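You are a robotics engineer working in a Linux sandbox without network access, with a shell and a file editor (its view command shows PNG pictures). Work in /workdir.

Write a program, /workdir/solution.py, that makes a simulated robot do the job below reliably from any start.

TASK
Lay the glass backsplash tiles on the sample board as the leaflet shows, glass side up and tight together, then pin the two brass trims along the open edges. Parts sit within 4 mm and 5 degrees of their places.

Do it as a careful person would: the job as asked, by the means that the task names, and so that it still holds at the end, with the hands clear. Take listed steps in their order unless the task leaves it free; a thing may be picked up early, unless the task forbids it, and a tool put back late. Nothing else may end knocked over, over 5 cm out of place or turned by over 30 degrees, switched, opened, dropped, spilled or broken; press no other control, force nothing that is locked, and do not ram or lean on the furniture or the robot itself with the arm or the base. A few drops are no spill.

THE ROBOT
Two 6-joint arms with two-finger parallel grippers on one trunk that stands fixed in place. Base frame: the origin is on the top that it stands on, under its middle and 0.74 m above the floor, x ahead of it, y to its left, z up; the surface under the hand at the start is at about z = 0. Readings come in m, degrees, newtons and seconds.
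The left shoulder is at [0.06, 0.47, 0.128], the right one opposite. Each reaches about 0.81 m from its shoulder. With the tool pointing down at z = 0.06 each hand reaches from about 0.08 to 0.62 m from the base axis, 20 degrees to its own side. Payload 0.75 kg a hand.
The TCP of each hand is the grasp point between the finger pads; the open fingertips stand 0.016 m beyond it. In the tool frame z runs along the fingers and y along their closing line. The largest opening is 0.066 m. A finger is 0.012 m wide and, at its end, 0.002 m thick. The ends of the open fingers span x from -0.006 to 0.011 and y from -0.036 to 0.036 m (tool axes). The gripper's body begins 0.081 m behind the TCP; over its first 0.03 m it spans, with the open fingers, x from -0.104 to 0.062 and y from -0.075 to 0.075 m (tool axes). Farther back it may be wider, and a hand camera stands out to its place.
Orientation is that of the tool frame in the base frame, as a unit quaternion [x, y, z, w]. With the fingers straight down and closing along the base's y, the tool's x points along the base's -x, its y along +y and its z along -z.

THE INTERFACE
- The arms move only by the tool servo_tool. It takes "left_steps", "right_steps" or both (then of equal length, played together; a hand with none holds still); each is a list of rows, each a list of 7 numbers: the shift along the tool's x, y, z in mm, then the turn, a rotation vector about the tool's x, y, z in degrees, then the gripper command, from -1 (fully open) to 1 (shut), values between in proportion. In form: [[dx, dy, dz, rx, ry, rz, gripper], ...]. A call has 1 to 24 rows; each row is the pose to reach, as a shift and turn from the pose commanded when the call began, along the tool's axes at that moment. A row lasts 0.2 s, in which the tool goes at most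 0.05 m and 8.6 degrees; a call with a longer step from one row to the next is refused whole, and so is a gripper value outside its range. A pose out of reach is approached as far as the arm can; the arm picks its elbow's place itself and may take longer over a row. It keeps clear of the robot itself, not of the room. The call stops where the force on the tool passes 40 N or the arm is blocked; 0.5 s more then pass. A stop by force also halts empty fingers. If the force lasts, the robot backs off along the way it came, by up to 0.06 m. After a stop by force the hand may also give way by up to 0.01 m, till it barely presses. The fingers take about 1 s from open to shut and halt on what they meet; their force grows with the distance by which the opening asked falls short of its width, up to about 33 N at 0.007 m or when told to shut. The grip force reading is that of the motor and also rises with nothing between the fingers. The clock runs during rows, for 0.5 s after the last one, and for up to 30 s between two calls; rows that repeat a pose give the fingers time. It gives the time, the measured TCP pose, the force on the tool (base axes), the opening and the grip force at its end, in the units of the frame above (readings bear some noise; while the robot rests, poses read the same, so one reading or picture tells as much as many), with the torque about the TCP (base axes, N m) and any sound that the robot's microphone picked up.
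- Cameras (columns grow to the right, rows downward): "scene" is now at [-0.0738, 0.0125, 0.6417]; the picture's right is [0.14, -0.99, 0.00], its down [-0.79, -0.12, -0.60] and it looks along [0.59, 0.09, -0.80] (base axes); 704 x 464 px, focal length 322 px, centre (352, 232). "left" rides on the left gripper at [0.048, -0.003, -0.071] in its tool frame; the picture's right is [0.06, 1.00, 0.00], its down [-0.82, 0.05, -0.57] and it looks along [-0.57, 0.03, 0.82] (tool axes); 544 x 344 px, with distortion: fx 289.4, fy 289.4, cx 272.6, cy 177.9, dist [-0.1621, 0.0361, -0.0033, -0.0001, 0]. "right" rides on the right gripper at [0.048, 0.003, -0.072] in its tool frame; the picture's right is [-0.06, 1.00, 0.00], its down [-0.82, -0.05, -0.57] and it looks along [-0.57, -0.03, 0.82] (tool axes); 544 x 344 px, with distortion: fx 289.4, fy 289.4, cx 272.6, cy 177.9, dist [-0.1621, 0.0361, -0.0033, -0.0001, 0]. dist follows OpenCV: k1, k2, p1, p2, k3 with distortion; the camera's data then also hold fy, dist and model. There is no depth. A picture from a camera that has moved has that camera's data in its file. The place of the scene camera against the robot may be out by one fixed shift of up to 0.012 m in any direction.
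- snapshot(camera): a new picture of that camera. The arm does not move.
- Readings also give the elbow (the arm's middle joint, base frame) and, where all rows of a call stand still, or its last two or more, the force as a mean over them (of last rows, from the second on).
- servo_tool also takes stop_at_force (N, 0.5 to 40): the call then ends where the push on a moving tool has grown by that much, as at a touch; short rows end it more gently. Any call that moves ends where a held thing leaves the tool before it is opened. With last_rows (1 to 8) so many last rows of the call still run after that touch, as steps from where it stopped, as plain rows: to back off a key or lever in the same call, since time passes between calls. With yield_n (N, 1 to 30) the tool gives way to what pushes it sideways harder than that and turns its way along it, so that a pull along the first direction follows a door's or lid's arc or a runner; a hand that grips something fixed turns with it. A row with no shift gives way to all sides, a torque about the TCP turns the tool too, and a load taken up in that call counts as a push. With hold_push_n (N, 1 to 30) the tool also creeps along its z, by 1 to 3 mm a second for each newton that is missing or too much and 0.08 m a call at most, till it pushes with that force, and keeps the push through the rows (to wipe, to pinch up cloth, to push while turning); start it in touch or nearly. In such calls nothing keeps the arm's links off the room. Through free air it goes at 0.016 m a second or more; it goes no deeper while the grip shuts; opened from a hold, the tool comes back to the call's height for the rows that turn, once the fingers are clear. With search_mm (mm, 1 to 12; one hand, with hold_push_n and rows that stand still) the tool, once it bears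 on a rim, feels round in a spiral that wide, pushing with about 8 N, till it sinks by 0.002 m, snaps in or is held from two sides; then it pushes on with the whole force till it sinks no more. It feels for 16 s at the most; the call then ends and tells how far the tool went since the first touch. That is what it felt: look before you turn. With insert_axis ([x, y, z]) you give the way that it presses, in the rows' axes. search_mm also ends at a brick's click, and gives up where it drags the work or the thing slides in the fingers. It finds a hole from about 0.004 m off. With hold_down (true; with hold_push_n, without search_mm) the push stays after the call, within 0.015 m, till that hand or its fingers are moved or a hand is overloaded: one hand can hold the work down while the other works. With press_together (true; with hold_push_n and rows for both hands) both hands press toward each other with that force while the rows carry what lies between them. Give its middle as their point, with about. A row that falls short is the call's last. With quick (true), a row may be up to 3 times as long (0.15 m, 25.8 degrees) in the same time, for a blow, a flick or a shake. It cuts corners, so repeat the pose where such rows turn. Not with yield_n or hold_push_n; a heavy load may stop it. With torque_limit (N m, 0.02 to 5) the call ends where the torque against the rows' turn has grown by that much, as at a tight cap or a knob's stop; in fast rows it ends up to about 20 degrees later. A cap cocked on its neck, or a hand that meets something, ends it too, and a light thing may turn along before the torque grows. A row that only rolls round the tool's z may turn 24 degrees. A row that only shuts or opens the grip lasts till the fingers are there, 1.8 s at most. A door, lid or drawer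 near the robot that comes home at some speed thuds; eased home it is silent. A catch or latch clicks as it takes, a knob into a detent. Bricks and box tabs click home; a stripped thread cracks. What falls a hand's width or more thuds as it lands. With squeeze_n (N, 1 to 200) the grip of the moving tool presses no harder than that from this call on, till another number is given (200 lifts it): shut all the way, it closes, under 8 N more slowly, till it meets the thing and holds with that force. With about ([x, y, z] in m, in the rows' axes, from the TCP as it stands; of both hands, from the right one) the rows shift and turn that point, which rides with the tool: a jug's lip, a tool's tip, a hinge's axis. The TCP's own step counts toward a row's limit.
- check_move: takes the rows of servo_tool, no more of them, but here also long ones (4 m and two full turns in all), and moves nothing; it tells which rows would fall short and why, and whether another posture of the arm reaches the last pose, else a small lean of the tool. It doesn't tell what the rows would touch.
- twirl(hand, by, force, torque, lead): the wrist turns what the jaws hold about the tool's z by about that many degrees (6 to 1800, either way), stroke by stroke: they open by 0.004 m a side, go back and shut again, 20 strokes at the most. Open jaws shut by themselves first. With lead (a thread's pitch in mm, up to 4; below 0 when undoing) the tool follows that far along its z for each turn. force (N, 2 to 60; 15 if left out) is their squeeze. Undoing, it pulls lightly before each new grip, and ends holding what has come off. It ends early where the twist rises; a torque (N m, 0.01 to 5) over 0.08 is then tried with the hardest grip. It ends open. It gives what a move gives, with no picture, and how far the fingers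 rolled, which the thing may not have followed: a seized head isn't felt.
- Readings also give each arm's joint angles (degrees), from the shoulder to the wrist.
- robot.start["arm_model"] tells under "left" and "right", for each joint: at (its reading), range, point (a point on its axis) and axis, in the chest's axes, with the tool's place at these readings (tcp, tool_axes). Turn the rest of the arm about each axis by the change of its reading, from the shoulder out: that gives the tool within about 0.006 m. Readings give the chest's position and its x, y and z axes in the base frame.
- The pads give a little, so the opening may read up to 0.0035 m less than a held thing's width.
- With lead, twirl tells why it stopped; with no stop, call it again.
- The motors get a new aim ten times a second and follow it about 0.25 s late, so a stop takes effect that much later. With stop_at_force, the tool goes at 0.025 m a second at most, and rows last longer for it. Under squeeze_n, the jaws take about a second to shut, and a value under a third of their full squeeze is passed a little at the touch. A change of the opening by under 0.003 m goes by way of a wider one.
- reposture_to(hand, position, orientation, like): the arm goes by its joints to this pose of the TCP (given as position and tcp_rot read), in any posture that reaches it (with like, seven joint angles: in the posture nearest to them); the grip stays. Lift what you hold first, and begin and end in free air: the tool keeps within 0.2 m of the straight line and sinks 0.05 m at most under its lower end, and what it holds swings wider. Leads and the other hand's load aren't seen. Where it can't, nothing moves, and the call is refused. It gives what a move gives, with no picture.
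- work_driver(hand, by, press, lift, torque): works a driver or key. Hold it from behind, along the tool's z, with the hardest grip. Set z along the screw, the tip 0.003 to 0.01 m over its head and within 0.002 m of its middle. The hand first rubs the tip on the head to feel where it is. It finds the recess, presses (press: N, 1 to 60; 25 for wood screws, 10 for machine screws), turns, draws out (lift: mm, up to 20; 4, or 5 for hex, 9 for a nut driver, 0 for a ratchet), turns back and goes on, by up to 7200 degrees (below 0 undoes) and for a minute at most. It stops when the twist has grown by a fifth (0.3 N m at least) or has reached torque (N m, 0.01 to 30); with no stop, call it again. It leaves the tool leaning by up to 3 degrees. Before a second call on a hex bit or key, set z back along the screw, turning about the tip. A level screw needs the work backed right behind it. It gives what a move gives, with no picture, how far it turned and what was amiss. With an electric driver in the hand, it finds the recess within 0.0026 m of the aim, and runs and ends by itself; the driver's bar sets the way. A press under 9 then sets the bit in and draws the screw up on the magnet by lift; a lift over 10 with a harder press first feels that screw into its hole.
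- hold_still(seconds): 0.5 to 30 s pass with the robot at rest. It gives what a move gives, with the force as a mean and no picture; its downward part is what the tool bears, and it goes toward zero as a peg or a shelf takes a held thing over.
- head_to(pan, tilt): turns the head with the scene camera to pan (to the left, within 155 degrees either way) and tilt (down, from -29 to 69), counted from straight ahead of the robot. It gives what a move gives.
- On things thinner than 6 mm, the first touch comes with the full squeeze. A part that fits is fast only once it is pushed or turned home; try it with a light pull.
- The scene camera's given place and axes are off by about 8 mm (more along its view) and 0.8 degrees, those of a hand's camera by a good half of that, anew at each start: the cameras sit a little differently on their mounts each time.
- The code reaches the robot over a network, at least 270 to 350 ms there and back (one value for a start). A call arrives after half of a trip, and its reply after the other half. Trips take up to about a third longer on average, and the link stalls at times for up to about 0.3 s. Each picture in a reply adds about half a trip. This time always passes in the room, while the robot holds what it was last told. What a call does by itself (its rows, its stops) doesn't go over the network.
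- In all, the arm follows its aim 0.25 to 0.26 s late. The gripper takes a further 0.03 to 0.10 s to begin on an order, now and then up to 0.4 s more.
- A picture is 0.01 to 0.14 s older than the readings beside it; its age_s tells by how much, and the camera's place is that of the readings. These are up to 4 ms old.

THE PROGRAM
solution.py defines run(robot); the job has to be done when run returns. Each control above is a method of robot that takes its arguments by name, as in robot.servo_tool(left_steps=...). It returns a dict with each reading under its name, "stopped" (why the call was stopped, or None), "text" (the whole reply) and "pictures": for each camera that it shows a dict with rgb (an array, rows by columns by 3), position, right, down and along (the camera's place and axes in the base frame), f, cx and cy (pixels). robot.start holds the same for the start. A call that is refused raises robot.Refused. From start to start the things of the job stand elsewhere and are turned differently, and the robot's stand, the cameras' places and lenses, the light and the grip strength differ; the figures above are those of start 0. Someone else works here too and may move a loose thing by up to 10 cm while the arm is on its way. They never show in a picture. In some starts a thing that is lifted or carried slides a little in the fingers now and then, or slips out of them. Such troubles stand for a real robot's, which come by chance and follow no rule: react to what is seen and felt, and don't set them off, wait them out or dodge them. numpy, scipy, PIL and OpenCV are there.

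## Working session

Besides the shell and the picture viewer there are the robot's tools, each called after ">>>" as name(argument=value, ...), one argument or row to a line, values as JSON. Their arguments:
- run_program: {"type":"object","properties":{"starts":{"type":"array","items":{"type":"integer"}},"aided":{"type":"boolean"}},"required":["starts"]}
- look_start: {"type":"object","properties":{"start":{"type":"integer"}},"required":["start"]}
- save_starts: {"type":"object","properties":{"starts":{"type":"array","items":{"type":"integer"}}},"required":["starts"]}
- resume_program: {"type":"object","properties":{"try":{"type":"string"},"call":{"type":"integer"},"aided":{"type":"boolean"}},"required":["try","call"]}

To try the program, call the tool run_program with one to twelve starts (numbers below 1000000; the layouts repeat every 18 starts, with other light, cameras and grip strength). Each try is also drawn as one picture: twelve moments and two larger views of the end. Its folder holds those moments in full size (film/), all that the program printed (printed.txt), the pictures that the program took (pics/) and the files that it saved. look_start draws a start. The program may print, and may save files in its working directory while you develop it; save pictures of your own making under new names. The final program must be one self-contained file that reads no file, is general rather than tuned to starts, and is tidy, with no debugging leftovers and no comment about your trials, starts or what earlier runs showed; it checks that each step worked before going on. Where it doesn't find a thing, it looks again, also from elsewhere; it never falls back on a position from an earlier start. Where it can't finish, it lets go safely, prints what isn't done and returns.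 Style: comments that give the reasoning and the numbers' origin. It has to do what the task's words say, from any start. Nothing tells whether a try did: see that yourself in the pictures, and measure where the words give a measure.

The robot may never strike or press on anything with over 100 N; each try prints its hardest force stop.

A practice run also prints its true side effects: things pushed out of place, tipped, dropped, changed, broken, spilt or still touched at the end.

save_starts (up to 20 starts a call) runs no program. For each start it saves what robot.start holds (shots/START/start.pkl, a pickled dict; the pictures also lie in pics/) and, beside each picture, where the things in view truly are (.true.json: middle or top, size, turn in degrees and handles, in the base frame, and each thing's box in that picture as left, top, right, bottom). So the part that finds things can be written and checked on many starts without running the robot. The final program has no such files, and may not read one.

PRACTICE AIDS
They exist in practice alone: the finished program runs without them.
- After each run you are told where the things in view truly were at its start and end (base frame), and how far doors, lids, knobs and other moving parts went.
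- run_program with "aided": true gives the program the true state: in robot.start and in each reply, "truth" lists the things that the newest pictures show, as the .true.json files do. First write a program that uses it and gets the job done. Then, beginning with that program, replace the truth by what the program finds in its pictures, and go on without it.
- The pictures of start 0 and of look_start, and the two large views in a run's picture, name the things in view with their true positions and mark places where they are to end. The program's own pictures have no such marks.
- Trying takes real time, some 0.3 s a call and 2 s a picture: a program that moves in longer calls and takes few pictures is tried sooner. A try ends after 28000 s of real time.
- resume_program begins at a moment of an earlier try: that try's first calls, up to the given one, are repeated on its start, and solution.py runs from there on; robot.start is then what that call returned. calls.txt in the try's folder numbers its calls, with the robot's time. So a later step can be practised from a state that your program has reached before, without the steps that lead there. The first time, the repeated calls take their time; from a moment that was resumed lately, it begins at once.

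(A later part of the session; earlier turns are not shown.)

```bash
cd /workdir; cat src/p3_arm.py; cat src/p6_bench.py
```

```text
# ---------------------------------------------------------------------------
# Moving an arm
# ---------------------------------------------------------------------------

# Friction stops each joint this far short of its command, whichever way it
# goes (measured from commands and readings). At the shoulder it grows with reach.
JOINT_LAG = np.array([0.13, 0.5, 0.33, 0.12, 0.15, 0.2]) * DEG
JOINT_LAG_PER_METRE = np.array([0, 1.25, 0, 0, 0, 0]) * DEG
# The joints give like springs (N m per radian, measured by pressing on the table).
JOINT_STIFFNESS = np.array([143, 380, 380, 80, 240, 10])
ROW_SHIFT, ROW_TURN, CALL_ROWS = 49 * MM, 8.4 * DEG, 24  # the limits of servo_tool
TRAVEL_STEP, CAREFUL_STEP, SLIDE_STEP = 30 * MM, 8 * MM, 3.5 * MM  # per row of 0.2 s
SAFE_LEEWAY = 8 * DEG  # what JOINT_LOW and JOINT_HIGH leave to the real limits


class Trouble(Exception):
    """A step didn't work out."""


class OutOfTime(Exception):
    """Trying again has gone on for too long."""


class Arm:
    """One arm. Poses are true ones: its calibration is added to what it reads."""

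    def __init__(self, robot, side):
        self.robot, self.side = robot, side
        self.offsets = np.zeros(6)
        self.mount, self.cast = given_mount(side), None
        self.read(robot.start)
        self.opening = self.gap
        self.command, self.command_known = self.reading, False
        self.load = None

    def read(self, reply):
        self.reading = shift(*reply[self.side + "_position"])
        self.reading[:3, :3] = Rotation.from_quat(reply[self.side + "_tcp_rot"]).as_matrix()
        self.gap = reply[self.side + "_finger_gap"]
        self.time = reply["time_s"]

    @property
    def joints(self):
        return backward(self.side, self.reading @ TCP_TO_HAND) + self.offsets

    @property
    def hand(self):
        return forward(self.side, self.joints)

    def solve(self, hand, leeway=0.0):
        """The true joints for a pose, or None if they aren't within their ranges."""
        joints = backward(self.side, hand)
        if joints is None:
            return None
        read = joints - self.offsets
        return joints if np.all((read > JOINT_LOW - leeway) & (read < JOINT_HIGH + leeway)) else None

    def picture(self):
        data = self.robot.snapshot(camera=self.side)["pictures"][self.side]
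        # The arm settles a little after a call, so the picture's own pose is the fresher reading.
        camera = frame(np.array([data["right"], data["down"], data["along"]]).T, data["position"])
        self.reading = camera @ inverse(TCP_TO_HAND @ given_mount(self.side))
        return Picture(data, self.mount, self.hand, self.gap, self.cast)

    def line(self, start, goal, step):
        """Joints along a straight line of the hand, turning as the joints would by themselves."""
        end = self.solve(goal, SAFE_LEEWAY / 2)
        if end is None:
            raise Trouble(f"the {self.side} arm can't reach {np.round(goal[:3, 3], 3)}")
        begin = forward(self.side, start)
        count = math.ceil(max(distance(begin, goal) / step, np.abs(end - start).max() / (6 * DEG), 1))
        swung, straight = np.linspace(start, end, count + 1)[1:], []
        for joints, place in zip(swung, np.linspace(begin[:3, 3], goal[:3, 3], count + 1)[1:]):
            pose = forward(self.side, joints)
            pose[:3, 3] = place
            straight.append(self.solve(pose, SAFE_LEEWAY))
        return list(swung) if any(joints is None for joints in straight) else straight

    def give(self, joints, force):
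        """How far beyond the joints their command must lie for the hand to push with a force."""
        place = forward(self.side, joints)[:3, 3]
        levers = [(forward(self.side, joints + 1e-6 * step)[:3, 3] - place) / 1e-6 for step in np.eye(6)]
        return np.array(levers) @ force / JOINT_STIFFNESS

    def move(self, *legs, pressing=False, force=None, **options):
        """Plays legs in order, each a pose to travel to, a (pose, step) pair or a new opening.

        With a force, the hand ends by pushing with it. Merely aiming beyond a stop
        would push askew, as the arm is four times softer sideways than along its reach.
        """
        legs = [(leg, TRAVEL_STEP) if isinstance(leg, np.ndarray) else leg for leg in legs]
        joints, rows = self.joints, []
        for leg, following in zip(legs, legs[1:] + [None]):
            if not isinstance(leg, tuple):
                self.opening = leg
                rows.append((rows[-1][0] if rows else self.command, leg))
                continue
            goal, step = leg
            lag = JOINT_LAG + JOINT_LAG_PER_METRE * np.linalg.norm(goal[:3, 3] - shoulder(self.side))
            for ahead in self.line(joints, goal, step):
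                lead = lag * np.clip((ahead - joints) / (0.04 * DEG), -1, 1)
                rows.append((self._tool(ahead + lead), self.opening))
                joints = ahead
            if following is None and force is not None:
                rows += [(self._tool(joints + lead + share * self.give(joints, force)), self.opening) for share in (0.35, 0.7, 1, 1)]
            elif not isinstance(following, tuple) or following[1] < step:
                # The joints need 0.4 s to catch up. Then the command falls back
                # to where they are, or they would slowly creep on toward it.
                rows += [rows[-1]] * 2 + [(self._tool(joints), self.opening)]
        stopped = self.play(rows, **options)
        if stopped:
            raise Trouble(f"the {self.side} arm {stopped}")
        if not pressing and force is None:
            # The robot doesn't tell its command, but in free air the reading now shows it.
            drift = to_step(inverse(self.command) @ self.reading)
            self.command = self.command @ to_pose(drift * (0.6 if self.command_known else 1))
            self.command_known = True

    def wipe(self, offset, force):
        """Feels for what lies before the fingertips, then slides them by an offset while they push on it with a force."""
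        # In eleven still rows the hand creeps up to 35 mm through free air.
        self.move(*[self.opening] * 11, (shift(*offset) @ self.hand, SLIDE_STEP), pressing=True, hold_push_n=force)
        self.command, self.command_known = self.reading, False

    def reach(self, goal, within):
        """Corrects what a move has left of its error. A degree counts as 1.7 mm."""
        for _ in range(3):
            if np.linalg.norm(to_step(inverse(self.hand) @ goal) * np.repeat([1, 0.1], 3)) > within:
                self.move(goal)

    @property
    def holding(self):
        """The pads give, so the gap reads up to 3.5 mm less than what they hold."""
        return self.load is not None and -5 * MM < self.gap - self.load.width < 2.5 * MM

    def _tool(self, joints):
        return forward(self.side, joints - self.offsets) @ inverse(TCP_TO_HAND)

    def _steps(self, rows):
        """(tool pose, opening) rows as the robot takes them."""
        return {self.side + "_steps": [(to_step(inverse(self.command) @ pose) / np.repeat([MM, DEG], 3)).round(3).tolist()
                                       + [float(np.clip(1 - 2 * opening / FULL_GAP, -1, 1))] for pose, opening in rows]}

    def allowed(self, hands):
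        """Asks the robot how many of some poses it would let the open hand pass through, counted from the first."""
        path = [self.solve(hand, SAFE_LEEWAY) for hand in hands]
        path = list(itertools.takewhile(lambda joints: joints is not None, path))
        # A first row half way there keeps each turn under half a circle.
        rows = [(self._tool(joints), FULL_GAP) for joints in [(self.joints + path[0]) / 2] + path]
        short = re.search(r"fall short: row ([\d, ]+)", self.robot.check_move(**self._steps(rows))["text"])
        numbers = [int(number) for number in re.findall(r"\d+", short[1])] if short else []
        return min([number - 2 for number in numbers if number > 1] + [len(path)])

    def play(self, rows, **options):
        """Sends (tool pose, opening) rows, split as the robot's limits ask. Returns why it stopped short, or None."""
        fine, last = [], self.command
        for pose, opening in rows:
            step = to_step(inverse(last) @ pose)
            count = math.ceil(max(np.linalg.norm(step[:3]) / ROW_SHIFT, np.linalg.norm(step[3:]) / ROW_TURN, 1))
            fine += [(last @ to_pose(step * (k + 1) / count), opening) for k in range(count)]
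            last = pose
        for first in range(0, len(fine), CALL_ROWS):
            chunk = fine[first:first + CALL_ROWS]
            try:
                reply = self.robot.servo_tool(**self._steps(chunk), **options)
            except self.robot.Refused as refusal:
                return f"was refused a move: {refusal}"
            self.read(reply)
            self.command, self.opening = chunk[-1]
            if reply["stopped"] or "out of reach" in reply["text"]:
                self.command, self.command_known = self.reading, False
                return reply["stopped"] or "fell short of its goal"
        return None


# ---------------------------------------------------------------------------
# Getting about the bench and looking at it
# ---------------------------------------------------------------------------

BOARD_SLACK, PART_SLACK = spread(4, 4, 3, 1, 1, 2), spread(8, 8, 4, 2, 2, 5)
# Views of the board from well spread postures show all six joint offsets:
# facing (from the line shoulder to board, degrees), lean (degrees), height.
CALIBRATION_VIEWS = [(0, -15, 0.2), (60, 0, 0.14), (110, -15, 0.13), (0, 25, 0.1), (-50, 0, 0.14), (-90, -15, 0.15)]
# Points that each hand looks at in a search, y counted to its own side; the trays' usual places first.
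SEARCH_POINTS = [[(0.3, 0.3), (0.44, 0.3), (0.44, 0.46), (0.3, 0.48), (0.2, 0.44)],
                 [(0.3, 0.58), (0.46, 0.6), (0.56, 0.46), (0.52, 0.24), (0.38, 0.16), (0.22, 0.2), (0.16, 0.06)],
                 [(0.2, 0.36), (0.37, 0.38), (0.37, 0.53), (0.5, 0.38), (0.5, 0.14), (0.3, 0.1), (0.16, 0.15)]]
VIEW_STRAIN = 3.5  # allows for a stretched arm, or for using up half of the room kept to the leaflet
# A part that slips mostly comes to lie within the first of these distances of the hand, and rolls to the second at most.
FALL_RANGE, ROLL_RANGE = 0.12, 0.17
PATIENCE = 4500  # s, three times what the job takes without troubles


class Bench:
    """The arms, and what is known of the things before them."""

    def __init__(self, robot):
        self.arms = [Arm(robot, side) for side in SIDES]
        self.room = Room()
        self.board, self.trays = None, []
        self.laid, self.loose, self.lost = [], [], {}
        self.parked = set()
        self.deadline = self.arms[0].time + PATIENCE

    # Moving

    def go(self, arm, goal, alone=True):
        """Travels to a pose over the parts, once the other arm is out of the way."""
        for other in self.arms:
            if alone and other is not arm and other.side not in self.parked:
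                self.park(other)
        self.parked.discard(arm.side)
        if arm.hand[2, 3] < LOWEST_HOVER - 10 * MM:
            arm.move((shift(z=LOWEST_HOVER - arm.hand[2, 3]) @ arm.hand, CAREFUL_STEP))
        carried = np.zeros((0, 3))
        if arm.load:
            carried = apply(arm.load.hold, box_corners(part_box(arm.load.kind)))
        # With a load, a trouble is most likely a slip, which says nothing against the goal.
        with contextlib.nullcontext() if arm.load else self.room.wary(goal):
            arm.move(*self.room.route(arm, goal, carried))
        if arm.load and not arm.holding:
            raise Trouble(f"the {arm.load.kind.name} slipped out of the {arm.side} hand")

    def park(self, arm):
        self.go(arm, hand_pose(0.29, -0.47 * SIDES[arm.side], 0.15, 0), alone=False)
        self.parked.add(arm.side)

    def effort(self, arm, hand):
        """A cost for getting an arm to a pose, on the scale of Room.strain."""
        joints = arm.solve(hand)
        if joints is None:
            return math.inf
        return np.abs(joints - arm.joints).max() / (70 * DEG) + (arm.side in self.parked) * 1.5

    # Looking

    def views(self, target, height, facings=np.arange(0, 360, 30) * DEG, leans=(-15, 0, 15, 28)):
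        """Vantages on a point as (arm, hand): the handiest first, then from other sides."""
        options = []
        for arm, facing, lean in itertools.product(self.arms, facings, leans):
            hand = vantage(target, height, facing, lean * DEG)
            strain = self.room.strain(arm, hand)
            if strain < VIEW_STRAIN:
                options.append((strain + self.effort(arm, hand) + (lean / 30) ** 2 + 3 * bool(arm.load), facing, arm, hand))
        used = []
        for _, facing, arm, hand in sorted(options, key=lambda option: option[0]):
            if all(abs(wrap(facing - other)) > 50 * DEG for other in used):
                used.append(facing)
                yield arm, hand

    def look(self, arm, hand):
        if arm.time > self.deadline:
            raise OutOfTime("it is taking too long")
        if not arm.load:
            arm.opening = FULL_GAP
        self.go(arm, hand)
        return arm.picture()

    def covers(self, picture=None, arm=None):
        """The loose parts, and the one in the hand, as things that may hide others."""
        covers = [(part_box(part.kind), part.pose) for part in self.loose]
        if arm and arm.load:
            covers.append((part_box(arm.load.kind), picture.hand @ arm.load.hold))
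        return covers

    def obstacles(self, part):
        """What may be in the way of fingers that take a part, as (box, pose)."""
        boxes = RAILS + [slot_box(slot) for slot in self.laid]
        if box_distance(SLAB, (inverse(self.board.pose) @ part.pose)[:3, 3] * (1, 1, 0)) > 0:
            boxes.append(SLAB)
        # A tray stands in the way only of a part that reaches down to the table.
        on_table = apply(part.pose, box_corners(part_box(part.kind)))[:, 2].min() < 7 * MM
        return ([(box, self.board.pose) for box in boxes] + [(TRAY, pose) for pose in self.trays if on_table]
                + [(part_box(other.kind), other.pose) for other in self.loose if other is not part])

    def follow_board(self, arm, picture):
        return self.board.follow(picture, board_shape(self.laid), BOARD_SLACK, self.covers(picture, arm))

    def locate_board(self):
        """Finds the board anew, for it lies loose and may have been moved."""
        middle = np.array([0.33, 0.06, BOARD_TOP]) if self.board is None else self.board.pose[:3, 3]
        for aside in ((0, 0), (-0.09, 0), (0, -0.1), (0, 0.1)):
            for arm, hand in itertools.islice(self.views(middle + (*aside, 0), 0.17), 3):
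                picture = self.look(arm, hand)
                fit = find_board(picture, board_shape(self.laid), self.covers(picture, arm), self.board and self.board.pose)
                if fit:
                    if self.board is None or apply(fit.pose, box_corners(SLAB))[:, 0].max() > self.room.leaflet[0]:
                        self.room.put_leaflet_behind(fit.pose)
                    self.board = Thing(fit.pose, fit.covariance, picture.hand)
                    return
        raise Trouble("the sample board wasn't found")

    def calibrate(self):
        """Finds the cameras' mounts, the board, the joints' offsets, and the board's grey as each camera sees it."""
        for arm in self.arms:
            arm.opening = FULL_GAP
            self.park(arm)
            for facing in (40, -40, 90):
                if find_mount(arm):
                    break
                self.go(arm, hand_pose(*arm.hand[:3, 3], facing * DEG), alone=False)
        self.locate_board()
        calibration = Calibration()
        for arm in self.arms:
            greys = []
            for count, (facing, lean, height) in enumerate(CALIBRATION_VIEWS * 2):
                if count >= len(CALIBRATION_VIEWS) and len(greys) >= 5:
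                    break
                middle = self.board.pose[:3, 3]
                out = (middle - shoulder(arm.side)) * (1, 1, 0)
                facing = math.atan2(out[1], out[0]) - SIDES[arm.side] * facing * DEG
                # If the board's middle is out of reach, a nearer part of it will do.
                hands = (vantage(middle - back * out, height + 0.02 * (count >= len(CALIBRATION_VIEWS)), facing, lean * DEG)
                         for back in np.arange(0, 0.35, 0.02))
                hand = next((hand for hand in hands if self.room.strain(arm, hand) < VIEW_STRAIN), None)
                if hand is None:
                    continue
                picture = self.look(arm, hand)
                fit = find_board(picture, board_shape(), near=self.board.pose)
                if fit and calibration.learn(arm, fit):
                    greys.append(picture.hues_at(apply(fit.pose, outline_points(0.24, 0.17))))
                    self.board = Thing(calibration.board(), LEFT_OVER)
                    for each, offsets in zip(self.arms, calibration.state[:12].reshape(2, 6)):
                        each.offsets = offsets.copy()
            if len(greys) < 3:
                raise Trouble(f"the {arm.side} hand saw too little of the board to work by")
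            arm.cast = np.median(np.concatenate(greys), 0)

    def is_fixed(self, picture, kind, pose):
        """Whether what looks like a loose part is a rail, a laid part or a drawing on the leaflet."""
        boxes = RAILS + [slot_box(slot) for slot in self.laid]
        eye = apply(inverse(self.board.pose), picture.camera[:3, 3])
        ends = apply(inverse(self.board.pose) @ pose, [(sign * kind.size[0] / 2, 0, kind.size[2] / 2) for sign in (-1, 1)])
        # A part's height and tilt are unsure, so follow the lines of sight to where it would lie on the board.
        ends += (eye - ends) * (kind.size[2] - ends[:, 2:]) / (eye[2] - ends[:, 2:])
        x, y, _ = ends[1] - ends[0]
        square = kind in TRIM_KINDS or abs(math.sin(2 * math.atan2(y, x))) < 0.18
        margin = 8 * MM if kind in TRIM_KINDS else 2 * MM
        return (square and any(box.colour == kind.colour and box_distance(box, ends.mean(0)) < margin for box in boxes)
                or self.room.intrusion(pose[None, :3, 3]) > 0.03)

    def scan(self, picture, tilt=3):
        """Adds the parts in a picture to the loose ones. Of two sightings in one place, the better stays."""
        self.room.find_left_wall(picture)
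        voted = []
        for kind in dict.fromkeys(slot.kind for slot in self.open_slots()):
            for fit, seen in sighted_parts(picture, kind, 4 + sum(slot.kind.colour == kind.colour for slot in self.laid), tilt):
                if self.is_fixed(picture, kind, fit.pose):
                    continue
                part = Part(kind, fit.pose, fit.covariance, picture.hand, (seen.whole, fit.support * min(1, fit.seen / 250)))
                rivals = [other for other in self.loose if part.overlaps(other)]
                part.votes = next((other.votes for other in rivals if other.kind.size == kind.size), {})
                best = max(rivals + [part], key=lambda each: each.rank)
                self.loose = [other for other in self.loose if other not in rivals] + [best]
                if best.votes is part.votes:
                    best.vote({} if any(votes is best.votes for votes in voted) else seen.shades)
                    voted.append(best.votes)

    def is_open(self, slot):
        return not any(slot is done for done in self.laid)

    def open_slots(self):
        return [slot for slot in sum(ROWS, []) + TRIMS if self.is_open(slot)]

    def stock(self, kind):
        return [part for part in self.loose if part.kind == kind and part.examined]

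    def search(self, enough, rounds=SEARCH_POINTS):
        """Looks over the table till enough() holds."""
        for points, arm in itertools.product(rounds, self.arms):
            for x, y in points:
                if enough():
                    return
                target = np.array([x, -SIDES[arm.side] * y, 0.024])
                out = target - shoulder(arm.side)
                hands = (vantage(target, 0.18, math.atan2(out[1], out[0]), lean * DEG) for lean in (-15, -5, 5, 15))
                hand = next((hand for hand in hands if self.room.strain(arm, hand) < VIEW_STRAIN), None)
                if hand is not None:
                    self.scan(self.look(arm, hand))
        enough()

    def examine(self, glimpse):
        """Looks at a tile that was seen only in part. If no view shows its ends, it may adjoin its like."""
        self.loose.remove(glimpse)
        found = []
        for arm, hand in itertools.islice(self.views(glimpse.pose[:3, 3], 0.16, leans=(-15, 0, 15)), 3):
            self.scan(self.look(arm, hand), tilt=9 if glimpse.astray else 3)
            found = [part for part in self.loose if part.overlaps(glimpse) and part.kind in TILE_KINDS]
            if any(part.examined for part in found):
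                break
        for part in found:
            part.examined, part.astray = True, glimpse.astray

    def find(self, kind):
        """Searches till a part of a kind is in stock, if there is one."""
        def found():
            for _ in range(3):
                glimpses = [part for part in self.loose if not part.examined and part.kind.colour == kind.colour
                            and (part.astray or not self.stock(kind))]
                if glimpses:
                    self.examine(max(glimpses, key=lambda part: (part.astray, part.kind == kind, part.rank)))
            return self.stock(kind)

        self.search(found)
        if not self.stock(kind) and kind in self.lost:
            self.look_for(kind, self.lost[kind])
            found()

    def survey(self):
        self.search(lambda: False, SEARCH_POINTS[:1])

    def look_for(self, kind, place):
        """Searches around the place where a part went missing. It may have fallen, and moved others."""
        def reach(part):
            return math.dist(part.pose[:2, 3], place[:2])

        def is_new(part):
            return (part.kind == kind and reach(part) < ROLL_RANGE
                    and all(other.kind != kind or distance(part.pose, other.pose) > 0.015 for other in known))

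        known = [part for part in self.loose if part.kind != kind or reach(part) > 0.02]
        self.loose, self.lost[kind] = [part for part in self.loose if reach(part) > FALL_RANGE], place
        if math.dist(place[:2], self.board.pose[:2, 3]) < 0.35:
            self.locate_board()
        pictures = []
        # One view leaves a tile's tilt unsure. A trim will be examined anyway, so a glimpse of it is enough.
        for arm, hand in itertools.islice(self.views(np.r_[place[:2], 0.024], 0.16, leans=(-15, 0, 15)), 4):
            if kind in TILE_KINDS or not any(map(is_new, self.loose)):
                pictures.append(self.look(arm, hand))
                self.scan(pictures[-1], tilt=9)
        found = min(filter(is_new, self.loose), key=lambda part: (not part.rank[0], reach(part)), default=None)
        if kind in TILE_KINDS:
            found = self.find_tumbled(kind, place, pictures, known, found)
        if found:
            found.astray = True
        self.trays = find_trays(pictures, self.covers() + [(box, self.board.pose) for box in [SLAB] + RAILS])

    def find_tumbled(self, kind, place, pictures, known, sighted):
        """The tile near a place, however it lies, that several pictures agree on best; else the one sighted face up, if any."""
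        def plausible(pose):
            return math.dist(pose[:2, 3], place[:2]) < ROLL_RANGE and not self.room.intrusion(pose[None, :3, 3])

        def alike(part, others):
            return [other for other in others if other.kind.colour in (kind.colour, "white") and other.overlaps(part)]

        parts = [part for picture in pictures for part in tumbled_tiles(picture, kind, plausible) if not alike(part, known)
                 and not any(self.is_fixed(picture, kind._replace(colour=colour), part.pose) for colour in (kind.colour, "white"))]
        score, best = max(((part.agreement(pictures), part) for part in [sighted] + parts if part), key=lambda pair: pair[0], default=(0, None))
        if not score:
            return sighted
        self.loose = [other for other in self.loose if other not in alike(best, self.loose)] + [best]
        best.examined = True
        return best
```

```bash
cd /workdir; cat src/p5_plan.py; cat src/p7_job.py; cat src/p9_run.py
```

```text
# ---------------------------------------------------------------------------
# Choosing arm, grip and way
# ---------------------------------------------------------------------------

HOVER = 42 * MM
LOWEST_HOVER = 68 * MM  # a carried trim's pins then clear a trim on its cradles by 14 mm
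# Leaning the hand lengthens the reach. Beyond these its cameras come near the parts.
LEANS = np.array([0, 8, -8, 16, -16, 23, -23, 30]) * DEG
# The fingertips go this far under a part's top, so that a trim's pins are well
# in before a finger meets the tiles; but they stay a little over a tile's underside.
GRIP_DEPTH, UNDER_FINGERS = 8.5 * MM, 1.7 * MM
# Two hands on one part grip this far to either side of its middle, which leaves 12 mm between their fingers.
SHARED_GRIP = 15 * MM
# How much wider than a part the fingers open to take it, and what less room costs.
FINGER_PLAYS = [16 * MM, 8 * MM]
CRAMPED = dict(zip(FINGER_PLAYS + [0.0], (0, 2, 20)))

Grip = namedtuple("Grip", "side lean along")
# A way to do something: what it costs, the arm, its poses there, and whatever else the planner needs.
Way = namedtuple("Way", "cost arm hands detail")


def above(hand):
    return shift(z=max(HOVER, LOWEST_HOVER - hand[2, 3])) @ hand


def grip_pose(kind, lean, along=0.0):
    """The hand in a part's frame: it grips across the width and faces along x."""
    depth = min(GRIP_DEPTH, kind.size[2] - UNDER_FINGERS)
    height = kind.size[2] / 2 - depth + TIP_HALF_WIDTH * abs(math.sin(lean))
    return shift(along, 0, height) @ turn(1, -lean) @ POINTING_DOWN


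class Room:
    """What stands up from the table and has to be kept clear of."""

    # The camera mast and the arms' feet: x, y, radius, height.
    POSTS = [(0, 0, 0.06, 0.7), (0.06, 0.47, 0.085, 0.16), (0.06, -0.47, 0.085, 0.16)]
    HAND = np.r_[box_corners(HAND_BODY), [(0, -0.036, 0), (0, 0.036, 0)]]
    # The robot won't bring a low hand too near the mast or its own foot. By check_move, the
    # limit lies up to 0.19 and 0.23 m from their axes, depending on how the hand is turned.
    MAST_REACH, FOOT_REACH = 0.205, 0.25
    # Room to spare toward them, for the hand's error, and what it costs to have no more than that.
    MARGINS, CROWDED = np.array([0, 5, 10, 16]) * MM, [9, 4, 1.2, 0]
    CLEAR_HEIGHT = 55 * MM  # of a carried part, over whatever lies on the table

    def __init__(self):
        self.leaflet = np.array([0.4, 0.05])
        self.left_wall = 0.59  # it can't be nearer than the left arm's foot allows
        self.snags, self.drags = [], []

    def put_leaflet_behind(self, board):
        """The leaflet's stand begins 45 mm or more beyond the board, and about in line with it."""
        self.leaflet = np.array([apply(board, box_corners(SLAB))[:, 0].max() + 0.04, board[1, 3]])

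    def find_left_wall(self, picture):
        """The wall lies at least as far out as the table's wood is seen to go."""
        ys = np.arange(self.left_wall, 0.85, 5 * MM)
        points = np.array([[(x, y, 0) for x in np.arange(0.15, 0.7, 10 * MM)] for y in ys])
        pixels = picture.pixels(points)
        shown = picture.shows(pixels) & (np.linalg.norm(points - picture.camera[:3, 3], axis=2) < 0.5)
        wood = (sample(picture.colours["wood"], pixels) * shown).sum(1)
        self.left_wall = ys[wood > np.maximum(6, shown.sum(1) / 2)].max(initial=self.left_wall)

    def intrusion(self, points):
        """How deep the worst of some points reaches into anything."""
        x, y, z = points.T
        # The stand is 0.42 m wide, up to 0.07 m out of line and 0.27 m high, and its face leans back by 30 degrees.
        depths = [np.minimum.reduce([x - self.leaflet[0] - 0.6 * z, 0.28 - np.abs(y - self.leaflet[1]), 0.29 - z])]
        depths += [np.minimum(radius - np.hypot(x - a, y - b), height - z) for a, b, radius, height in self.POSTS]
        # Ornaments stand in the far right corner; walls run along the back and the left.
        depths += [np.minimum.reduce([x - 0.5, -0.42 - y, 0.22 - z]), x - 0.76, y - self.left_wall + 15 * MM]
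        return max(0.0, np.max(depths))

    def bulk(self, side, joints):
        """The outermost points of the hand, and of the elbow, which swings out to the wall as the hand comes near."""
        elbow = apply(turn(2, joints[0]) @ turn(1, joints[1]), (0, 0, 0.3)) + shoulder(side) + (0, 0.045, 0)
        return np.r_[apply(forward(side, joints), self.HAND), [elbow]]

    @contextlib.contextmanager
    def wary(self, hand):
        """If what is done at a pose goes wrong, it likely would again: later plans shun that pose."""
        try:
            yield
        except Trouble:
            self.snags.append(hand)
            raise

    def strain(self, arm, *hands):
        """A cost for working at poses: infinite out of reach, about 1 for a mild drawback."""
        joints = [arm.solve(hand) for hand in hands]
        if any(angles is None for angles in joints):
            return math.inf
        # A straight elbow makes the hand unsteady, a twisted wrist means long turns.
        stretch = ramp(min(angles[2] for angles in joints), 70 * DEG, 32 * DEG)
        # The fingers at a snag again count once, with the same lean twice.
        snags = sum(math.exp(-(distance(hands[0], snag) / (12 * MM)) ** 2) * (1 + (hands[0][:3, 2] @ snag[:3, 2] > 0.98))
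                    for snag in self.snags if abs(hands[0][:3, 1] @ snag[:3, 1]) > 0.9)
        # A hand that is rolled to suit a tilted part may lower its body's flank onto the board.
        flank = hands[0][2, 3] + HAND_BODY.high[2] * hands[0][2, 2] - HAND_BODY.high[1] * abs(hands[0][2, 1])
        return (3 * stretch ** 2 + 0.4 * (joints[0][5] / math.pi) ** 2 + 3 * snags + 10 * ramp(flank, 40 * MM, 15 * MM)
                + self.intrusion(np.concatenate([self.bulk(arm.side, angles) for angles in joints])) / (8 * MM))

    def crowding(self, arm, hand):
        """How far a low hand is within reach of the mast or of its own foot, and the direction to that."""
        inside, axis = max((reach - math.dist(axis, hand[:2, 3]), axis)
                           for axis, reach in (((0, 0), self.MAST_REACH), (tuple(shoulder(arm.side)[:2]), self.FOOT_REACH)))
        return inside, np.r_[axis - hand[:2, 3], 0] / math.dist(axis, hand[:2, 3])

    def eased(self, arm, hand):
        """Gains 12 mm of room for a grip close by the robot's body: the hand tips outward, and uses up some of the fingers' play.

        One fingertip then ends 2 mm under a tile, so this suits only tiles that lie raised on their blocks.
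        """
        inside, inward = self.crowding(arm, hand)
        step = np.r_[-2.5 * MM * inward - (0, 0, MM), np.cross(inward, (0, 0, 6.5 * DEG))] * ramp(inside, 55 * MM, 80 * MM)
        return hand @ to_pose(step @ np.kron(np.eye(2), hand[:3, :3]))

    def ranked(self, options, wanted):
        """Sorts ways to work low over the table by their full cost, and drops the impossible ones.

        Near its own body the robot is asked about each, till an arm has as many good ways as wanted.
        """
        options = [way._replace(cost=way.cost + self.strain(way.arm, *way.hands, *map(above, way.hands))) for way in options]
        kept, good = [], Counter()
        for way in sorted((way for way in options if way.cost < math.inf), key=lambda way: way.cost):
            inside, inward, hand = max(((*self.crowding(way.arm, hand), hand) for hand in way.hands), key=lambda each: each[0])
            if inside < 0:
                kept.append(way)
            elif good[way.arm] < wanted:
                # Friction makes the command lie about 3 mm lower than the hand.
                count = way.arm.allowed([above(hand)] + [shift(*margin * inward[:2], -3 * MM) @ hand for margin in self.MARGINS])
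                good[way.arm] += count > len(self.MARGINS)
                if count > 1:
                    kept.append(way._replace(cost=way.cost + self.CROWDED[count - 2]))
        return sorted(kept, key=lambda way: way.cost)

    def route(self, arm, goal, carried):
        """Poses on the way to a goal, the goal last. carried are points that ride with the hand."""
        start, end = arm.hand, arm.solve(goal, SAFE_LEEWAY / 2)
        if end is None:
            return [goal]

        def via(x, y, share, z=None):
            pose = forward(arm.side, arm.joints + share * (end - arm.joints))
            pose[:3, 3] = x, y, start[2, 3] + share * (goal[2, 3] - start[2, 3]) if z is None else z
            return pose

        def cost(poses):
            joints, worst = arm.joints, 0.0
            for pose in poses:
                if arm.solve(pose, SAFE_LEEWAY / 2) is None:
                    return math.inf
                for joints in arm.line(joints, pose, TRAVEL_STEP):
                    load = apply(forward(arm.side, joints), carried)
                    worst = max(worst, self.intrusion(np.r_[self.bulk(arm.side, joints), load]), self.CLEAR_HEIGHT - load[:, 2].min(initial=1))
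            return worst + len(poses) * MM

        (x0, y0), (x1, y1) = start[:2, 3], goal[:2, 3]
        inner = np.clip(min(x0, x1), 0.24, 0.34)
        routes = [[goal], [via(x0, y1, 0.7), goal], [via(x1, y0, 0.3), goal], [via(inner, y0, 0.2), via(inner, y1, 0.8), goal]]
        # A trim that is turned up on the way needs half its length of height for that.
        routes += [[via(x, y, share, 0.2), goal] for x, y, share in ((x0, y0, 0.1), (x1, y1, 0.9), (inner, y0, 0.3), (inner, y1, 0.7))]
        return min(routes, key=cost)


def finger_play(obstacles, kind, pose, grip):
    """How much wider than a part the fingers can open without meeting any (box, pose); 0 if they have no room."""
    width = np.abs(grip[:3, 1]) @ kind.size
    for play in FINGER_PLAYS:
        # Heights are known to about 3 mm, so the finger's last 3 mm are left out.
        finger = np.array([(x, y, -z) for x in (-7, 0, 7) for y, z in ((-2, 3), (3, 3), (5.5, 8), (8, 13))]) * MM
        points = apply(pose @ grip, np.r_[on_finger(finger, width + play, 1), on_finger(finger, width + play, -1)])
        if all(box_distance(box, apply(inverse(place), points)).min() > 0 for box, place in obstacles):
            return play
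    return 0.0


def grips(room, arms, kind, pose, crosswise=True, raised=False, obstacles=(), among=None):
    """For each grip that can be had on a part, its cost and the part's pose turned to suit it.

    Given grips to choose among, it is a quick check that keeps well away from the robot's body.
    """
    options = []
    arms = [arm for arm in arms if np.linalg.norm(pose[:3, 3] - shoulder(arm.side)) < 0.74]
    # Off its middle a part tends to turn in the fingers, so that is a last resort. Trims are too heavy for much of it.
    offset, count = (SHARED_GRIP, 3) if kind.colour == "brass" else (min(25 * MM, kind.size[0] / 5), 5)
    for steps, turned in itertools.product([0, -1, 1, -2, 2][:count], same_looks(kind if crosswise else GREEN)):
        if among is not None and all(grip.along != steps * offset for grip in among):
            continue
        cramped = CRAMPED[finger_play(obstacles, kind, pose @ turned, grip_pose(kind, 0, steps * offset))] if obstacles else 0
        for arm, lean in itertools.product(arms, LEANS):
            grip = Grip(arm.side, lean, steps * offset)
            if among is None or grip in among:
                hand = pose @ turned @ grip_pose(kind, lean, grip.along)
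                options.append(Way(cramped + (lean / (35 * DEG)) ** 2 + 1.7 * abs(steps), arm,
                                   [room.eased(arm, hand) if raised else hand], (grip, pose @ turned)))
    return {way.detail[0]: (way.cost, way.detail[1]) for way in reversed(room.ranked(options, 0 if among else 4))}


def cheapest(*sets):
    """The cost and the grip that suit some sets of grips best; the grip is None if they share none."""
    return min([(sum(each[grip][0] for each in sets), grip) for grip in set.intersection(*map(set, sets))] or [(math.inf, None)])


def drags(room, arms, kind, pose, obstacles):
    """Offsets by which a part can be drawn aside, each with its cost and that of a grip there."""
    among = [Grip(side, lean, 0.0) for side in SIDES for lean in LEANS[[0, 3, 4, 7]]]
    outline = apply(pose, outline_points(kind.size[0] - 5 * MM, kind.size[1] - 5 * MM))

    def caught(points):
        return room.intrusion(points) // (10 * MM) + sum(np.sum(box_distance(box, apply(inverse(place), points)) == 0) for box, place in obstacles)

    for angle in np.arange(0, 360, 45) * DEG:
        direction = turn(2, heading(pose) + angle)[:3, 0]
        # Not all obstacles are known: sideways is the likelier way out, and no way should be tried twice.
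        repeats = sum(math.dist(place, pose[:3, 3]) < 0.06 and direction @ tried > 0.5 for place, tried in room.drags)
        cost = 2 + 0.5 * abs(math.cos(angle)) + 3 * repeats
        for length in np.array([10, 25, 50, 75, 100]) * MM:
            if any(caught(outline + share * length * direction) > caught(outline) for share in (0.8, 1)):
                break
            there = grips(room, arms, kind, shift(*length * direction) @ level(pose), obstacles=obstacles, among=among)
            yield cost + length / (60 * MM) + cheapest(there)[0], length * direction


def touching_poses(kind, pose):
    """Ways for the shut fingertips to rest on a part's top, as (cost, hand)."""
    for along, facing, lean in itertools.product((0, -0.35, 0.35), np.arange(0, 360, 45) * DEG, LEANS[[0, 3, 4, 7]]):
        top = apply(pose, (along * kind.size[0], 0, kind.size[2] / 2)) + (0, 0, TIP_HALF_WIDTH * abs(math.sin(lean)))
        yield (lean / (25 * DEG)) ** 2 + 8 * abs(along), hand_pose(*top, heading(pose) + facing, lean)


Handover = namedtuple("Handover", "cost giver first taker second meeting")


def plan_handover(room, arms, part, obstacles):
    """How one hand can lift a part that lies on its face or side, and hold it out for the other to take the right way up.

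    first and second are the two hands in the part's frame, meeting is the part's pose in the air.
    """
    kind, rng = part.kind, np.random.default_rng(0)
    roll, lying = as_it_lies(kind, part.pose)
    firsts, seconds = ([rolled @ turned @ grip_pose(sized, lean, along)
                        for along in (SHARED_GRIP, -SHARED_GRIP) for turned in same_looks(sized) for lean in LEANS[[0, 3, 4, 6, 7]]]
                       for rolled, sized in ((roll, lying), (np.eye(4), kind)))
    body = np.array(list(itertools.product(*np.linspace(HAND_BODY.low, HAND_BODY.high, 6).T)))
    lifts = []
    for giver, first in itertools.product(arms, firsts):
        hand = part.pose @ first
        cost = room.strain(giver, hand, above(hand)) + CRAMPED[finger_play(obstacles, kind, part.pose, first)]
        if cost < math.inf:
            # The second grip lies on the part's other half, and keeps the grippers' bodies apart.
            matches = [index for index, second in enumerate(seconds) if first[:2, 3] @ second[:2, 3] < -SHARED_GRIP ** 2 / 2
< truncated lines 254-455 >
... hand = taker.hand
            taker.move(0.0, pressing=True)
            taker.load = Load(held, hand)
            if not taker.holding:
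                taker.load = None
                raise Trouble(f"the {taker.side} hand missed the {part.kind.name}")
            giver.load = None
        finally:
            empty = taker if giver.load else giver
            empty.move(openings[empty], (empty.hand @ shift(z=-HOVER), CAREFUL_STEP))
        self.put_aside(taker)

    def pick(self, arm, part, grip):
        """Takes a part up. False, with nothing touched, if a close look calls for another plan."""
        with self.room.wary(part.pose @ grip):
            play = self.size_up(arm, part, grip)
            if play is None:
                return False
            # A last look from just over the part takes out the error that the way down has brought.
            arm.opening = np.abs(grip[:3, 1]) @ part.kind.size + play
            arm.move(shift(z=14 * MM) @ part.pose @ grip)
            if not part.follow(arm.picture(), part_shape(part.kind), spread(2, 1)):
                raise Missing(part.kind, part.pose[:3, 3])
            self.descend(arm, part.pose @ grip)
            hand = arm.hand
            arm.move(0.0, pressing=True)
            self.loose.remove(part)
            arm.load = Load(part, hand)
            if not arm.holding:
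                raise Trouble(f"the fingers shut to {arm.gap / MM:.0f} mm on the {part.kind.name}")
        arm.move((above(hand), CAREFUL_STEP))
        return True

    def size_up(self, arm, part, grip):
        """Looks at a part from over its grip. Returns the play for the fingers, or None if the grip won't do."""
        kind, planned = part.kind, finger_play(self.obstacles(part), part.kind, part.pose, grip)
        for _ in range(3):
            picture = self.look(arm, above(part.pose @ grip))
            if not part.follow(picture, part_shape(kind), PART_SLACK):
                raise Missing(kind, part.pose[:3, 3])
            if distance(arm.hand, above(part.pose @ grip)) < 12 * MM:
                break
        play = finger_play(self.obstacles(part), kind, part.pose, grip)
        if face_up(part.pose):
            seen, laid = looks(picture, kind, part.pose), not play and self.is_fixed(picture, kind, part.pose)
            # A part that has gone astray may well lie next to one of its colour.
            if laid or max(seen.shades.values()) < 0.15 or (seen.runs_on and part.rank[0] and not part.astray):
                raise Missing(kind, part.pose[:3, 3])
            part.vote(seen.shades)
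        if part.kind != kind or (planned and not play) or arm.solve(part.pose @ grip, SAFE_LEEWAY / 2) is None:
            return None
        return max(play, FINGER_PLAYS[-1])

    def descend(self, arm, goal):
        """Brings the fingertips the last bit down, and makes sure that they got there."""
        for _ in range(3):
            arm.move((goal, CAREFUL_STEP), pressing=True)
            miss = arm.hand[:3, 3] - goal[:3, 3]
            if miss[2] > 4.5 * MM or (miss[2] < 1.2 * MM and np.linalg.norm(miss[:2]) < 2.5 * MM):
                break
        if miss[2] > 3.5 * MM:
            raise Trouble(f"the {arm.side} fingers came down on something")

    def hover(self, arm, place):
        """Brings the held part over a place on the board, and sees how the two lie to each other."""
        for _ in range(3):
            picture = self.look(arm, above(self.board.pose @ place @ inverse(arm.load.hold)))
            arm.load.follow(picture)
            if self.follow_board(arm, picture):
                return
            before = self.board.pose
            self.locate_board()
            # With the board unmoved, it was only this view that showed too little of it.
            if np.linalg.norm(apply(before, place[:3, 3]) - apply(self.board.pose, place[:3, 3])) < 6 * MM:
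                return self.go(arm, above(self.board.pose @ place @ inverse(arm.load.hold)))
        raise Trouble("the board keeps moving")

    def approach(self, arm, hand):
        """Brings the empty hand over a pose on the board, and sees how the board lies from there."""
        if not self.follow_board(arm, self.look(arm, above(self.board.pose @ hand))):
            self.locate_board()
            self.go(arm, above(self.board.pose @ hand))

    def lower(self, arm, place):
        """Lowers the held part till it rests at a place on the board."""
        goal = self.board.pose @ shift(z=-1.5 * MM) @ place @ inverse(arm.load.hold)
        with self.room.wary(goal):
            arm.move(shift(z=24 * MM) @ goal, (goal, CAREFUL_STEP), pressing=True)
        # The soft joints may have left it hanging.
        gap = arm.hand[2, 3] - goal[2, 3]
        if gap > 2 * MM:
            arm.move((shift(z=-1 * MM) @ goal, SLIDE_STEP), pressing=True)
        if not arm.holding:
            raise Trouble(f"the {arm.load.kind.name} slipped out of the {arm.side} hand")

    def release(self, arm):
        """Counts the held part as a loose one again, and returns it."""
        part = Part(arm.load.kind, arm.hand @ arm.load.hold, spread(1.5, 1), astray=True)
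        part.votes, arm.load = arm.load.part.votes, None
        self.loose.append(part)
        return part

    def let_go(self, arm, play):
        """Opens by play and rises. Returns the part."""
        opening, hand, part = arm.load.width + play, arm.hand, self.release(arm)
        arm.move(opening, (above(hand), CAREFUL_STEP))
        return part

    def set_down(self, arm, place):
        self.hover(arm, place)
        self.lower(arm, place)
        self.let_go(arm, 12 * MM)

    def put_aside(self, arm):
        """Sets the held part down at the handiest free place on the board."""
        load = arm.load
        ways = self.room.ranked([Way(extra, arm, [self.board.pose @ spot @ turned @ inverse(load.hold)], spot @ turned)
                                 for extra, spot in resting_places(load.kind, self.laid) for turned in same_looks(GREEN)], 0)
        # A part that is held by its back or side can only go back to where it lay.
        if ways and load.hold[2, 2] < -0.7:
            return self.set_down(arm, ways[0].detail)
        self.go(arm, above(load.taken_at))
        arm.move((load.taken_at, CAREFUL_STEP), pressing=True)
        self.let_go(arm, FINGER_PLAYS[1])


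# ---------------------------------------------------------------------------
# Laying the tiles
# ---------------------------------------------------------------------------

UP, LEFT = np.array([0.0, 1, 0]), np.array([-1.0, 0, 0])
# A tile is set down this far out from its place: clear of its neighbour for all
# the hand's error, and with room for a finger between it and the row above.
SET_DOWN_OFFSET = np.array([9, -14, 0]) * MM
# A push aims this far past the place, for the hand's error, and adds a force
# that moves three tiles but not the board. A little of it holds the tile in its corner.
OVERSHOOT, PUSH_FORCE, CORNER_FORCE = 1.5 * MM, 3.0, 0.8
TIGHT, NEAR_ENOUGH = 1.1 * MM, 3 * MM
# From this far off, a tile is pushed to its place: it would be too near the row above for a grip.
SLIDING_RANGE = box_mm((-3, -24, -7), (200, 3, 5), None)


class Tiler(Handler):

    def lay_tile(self, slot):
        arm, place = self.fetch(slot.kind, shift(*SET_DOWN_OFFSET) @ slot.place)
        self.hover(arm, place)
        self.lower(arm, place)
        against = self.board.pose @ shift(-SET_DOWN_OFFSET[0] - OVERSHOOT, 0, -0.5 * MM) @ place @ inverse(arm.load.hold)
        with self.room.wary(against):
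            arm.move((against, SLIDE_STEP), force=self.board.pose[:3, :3] @ LEFT * PUSH_FORCE)
        # At ease again, the fingers won't jerk the tile as they open.
        arm.move((arm.hand, SLIDE_STEP), pressing=True)
        part = self.let_go(arm, 6 * MM)
        self.push(slot, UP, SET_DOWN_OFFSET * UP)
        self.loose.remove(part)
        self.laid.append(slot)

    def push(self, slot, direction, offset):
        """Pushes a tile that lies off its place by an offset home in one direction, with both fingertips."""
        aside = UP + LEFT - direction
        edge = (slot.place[:3, 3] - direction * slot.kind.size / 2 + aside * (offset @ aside)) * (1, 1, 0)

        def at(hand, back):
            return self.board.pose @ shift(*(edge - back * direction)) @ hand

        start = PUSH_RUN_UP - offset @ direction
        ways = self.room.ranked([Way(extra + self.effort(arm, at(hand, start)), arm, [at(hand, start), at(hand, 0)], hand)
                                 for arm in self.arms for extra, hand in pushing_poses(direction)], 1)
        if not ways:
            raise Trouble(f"no hand reaches behind the {slot.kind.name}")
        _, arm, _, hand = ways[0]
        self.approach(arm, shift(*(edge - start * direction)) @ hand)
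        # The fingers widen upward, so they stay 14 mm inside the tile's corners and thus off the rails.
        arm.opening = np.clip(np.abs(aside) @ slot.kind.size - 28 * MM, 7 * MM, 50 * MM)
        with self.room.wary(at(hand, start)):
            arm.move(shift(z=15 * MM) @ at(hand, start))
            self.descend(arm, at(hand, start))
            arm.move((at(hand, -OVERSHOOT), SLIDE_STEP), force=self.board.pose[:3, :3] @ (PUSH_FORCE * direction + CORNER_FORCE * aside))
        arm.move((at(hand, 6 * MM), SLIDE_STEP), (above(at(hand, 6 * MM)), CAREFUL_STEP))

    def inspect(self, slot):
        """How a laid part lies to its place, as a step in the board's axes; None if it isn't seen there."""
        others = [other for other in self.laid if other is not slot]
        for attempt in range(2):
            middle = apply(self.board.pose, slot.place[:3, 3])
            for arm, hand in itertools.islice(self.views(middle, 0.125), 2):
                picture = self.look(arm, hand)
                if self.board.follow(picture, board_shape(self.laid, with_tiles=False), BOARD_SLACK, self.covers()):
                    fit = refit(picture, laid_shape(slot, others), self.board.pose @ slot.place,
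                                spread(2, 2, 0.3, 0.2, 0.2, 1), spread(6, 6, 0, 0, 0, 5))
                    if fit:
                        step = to_step(inverse(self.board.pose @ slot.place) @ fit.pose)
                        return np.kron(np.eye(2), slot.place[:3, :3]) @ step
            if attempt == 0:
                self.locate_board()
        return None

    def tighten(self, slot):
        """Checks a laid tile, and pushes it again while one of its corners stands out."""
        for pushes in range(4):
            error = self.inspect(slot)
            if error is None or abs(error[5]) > 12 * DEG:
                self.laid = [other for other in self.laid if other is not slot]
                raise Missing(slot.kind, apply(self.board.pose, slot.place[:3, 3]))
            gap, direction = max(((-error[:3] @ direction + abs(error[5]) * side / 4, direction)
                                  for direction, side in zip((UP, LEFT), slot.kind.size)), key=lambda option: option[0])
            if gap < TIGHT + pushes * 0.4 * MM or pushes == 3:
                break
            self.push(slot, direction, -gap * direction)
        if gap > NEAR_ENOUGH:
            raise Trouble(f"the {slot.kind.name} stays {gap / MM:.0f} mm from its place")

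    def slide_in(self, slot):
        """Pushes home a tile that lies flat in line with its place. False if there is none."""
        for part, turned in itertools.product(self.stock(slot.kind), same_looks(slot.kind)):
            step = to_step(inverse(self.board.pose @ slot.place) @ part.pose @ turned)
            guided = slot.place[0, 3] + step[0] < HOLES[2, 0] - 8 * MM  # the row above ends there
            if guided and box_distance(SLIDING_RANGE, step[:3]) == 0 and np.linalg.norm(step[3:]) < 12 * DEG:
                self.push(slot, UP, step[:3])
                self.push(slot, LEFT, step[:3] * LEFT ** 2)
                self.loose.remove(part)
                self.laid.append(slot)
                return True
        return False

    def close_up(self, slot):
        """Pushes a finished row together again if later work has drawn out its last tile."""
        error = self.inspect(slot)
        if error is not None and error[0] > 2 * TIGHT:
            self.push(slot, LEFT, -error[0] * LEFT)

    def tile(self, slot, ends_row):
        if self.is_open(slot) and not self.slide_in(slot):
            self.lay_tile(slot)
        self.tighten(slot)
        if ends_row:
            self.push(slot, LEFT, -NEAR_ENOUGH * LEFT)
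            self.tighten(slot)


# ---------------------------------------------------------------------------
# The job
# ---------------------------------------------------------------------------

TRIES = 10  # for one step; a slip or a moved part costs two or three of them


class Job(Trimmer):

    def empty_hands(self):
        """Sets down what a hand still holds. Returns what was lost from one, as (kind, place)."""
        lost = []
        for arm in sorted(self.arms, key=lambda arm: arm.holding):
            if arm.holding:
                self.put_aside(arm)
            elif arm.load:
                lost.append((arm.load.kind, arm.hand[:3, 3]))
                opening, arm.load = arm.load.width + FINGER_PLAYS[0], None
                arm.move(opening)
        return lost

    def insist(self, step, *arguments):
        """Tries a step till it works or the tries are used up. After a trouble, first finds what went astray."""
        missing = []
        for attempt in range(TRIES):
            try:
                missing += self.empty_hands()
                while missing:
                    self.look_for(*missing.pop())
                return step(*arguments)
            except Trouble as trouble:
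                print(f"Trouble: {trouble}")
                if attempt == TRIES - 1:
                    raise
                if isinstance(trouble, Missing):
                    missing.append((trouble.kind, trouble.place))

    def work(self):
        self.insist(self.calibrate)
        self.insist(self.survey)
        for row in ROWS:
            for slot in row:
                self.insist(self.tile, slot, slot is row[-1])
        for row in ROWS[:-1]:
            self.insist(self.close_up, row[-1])
        for slot in TRIMS:
            self.insist(self.pin, slot)

    def finish(self):
        """Leaves the hands empty and clear of the work, as far as each of these steps succeeds."""
        self.deadline = math.inf
        for step in [self.empty_hands] * 2 + [functools.partial(self.park, arm) for arm in self.arms] * 2:
            try:
                step()
            except Trouble as trouble:
                print(f"Trouble: {trouble}")


def run(robot):
    job = Job(robot)
    try:
        job.work()
    except (Trouble, OutOfTime) as trouble:
        print(f"Stopped, because {trouble}. Not in place:", ", ".join(slot.kind.name for slot in job.open_slots()) or "nothing")
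    job.finish()
```

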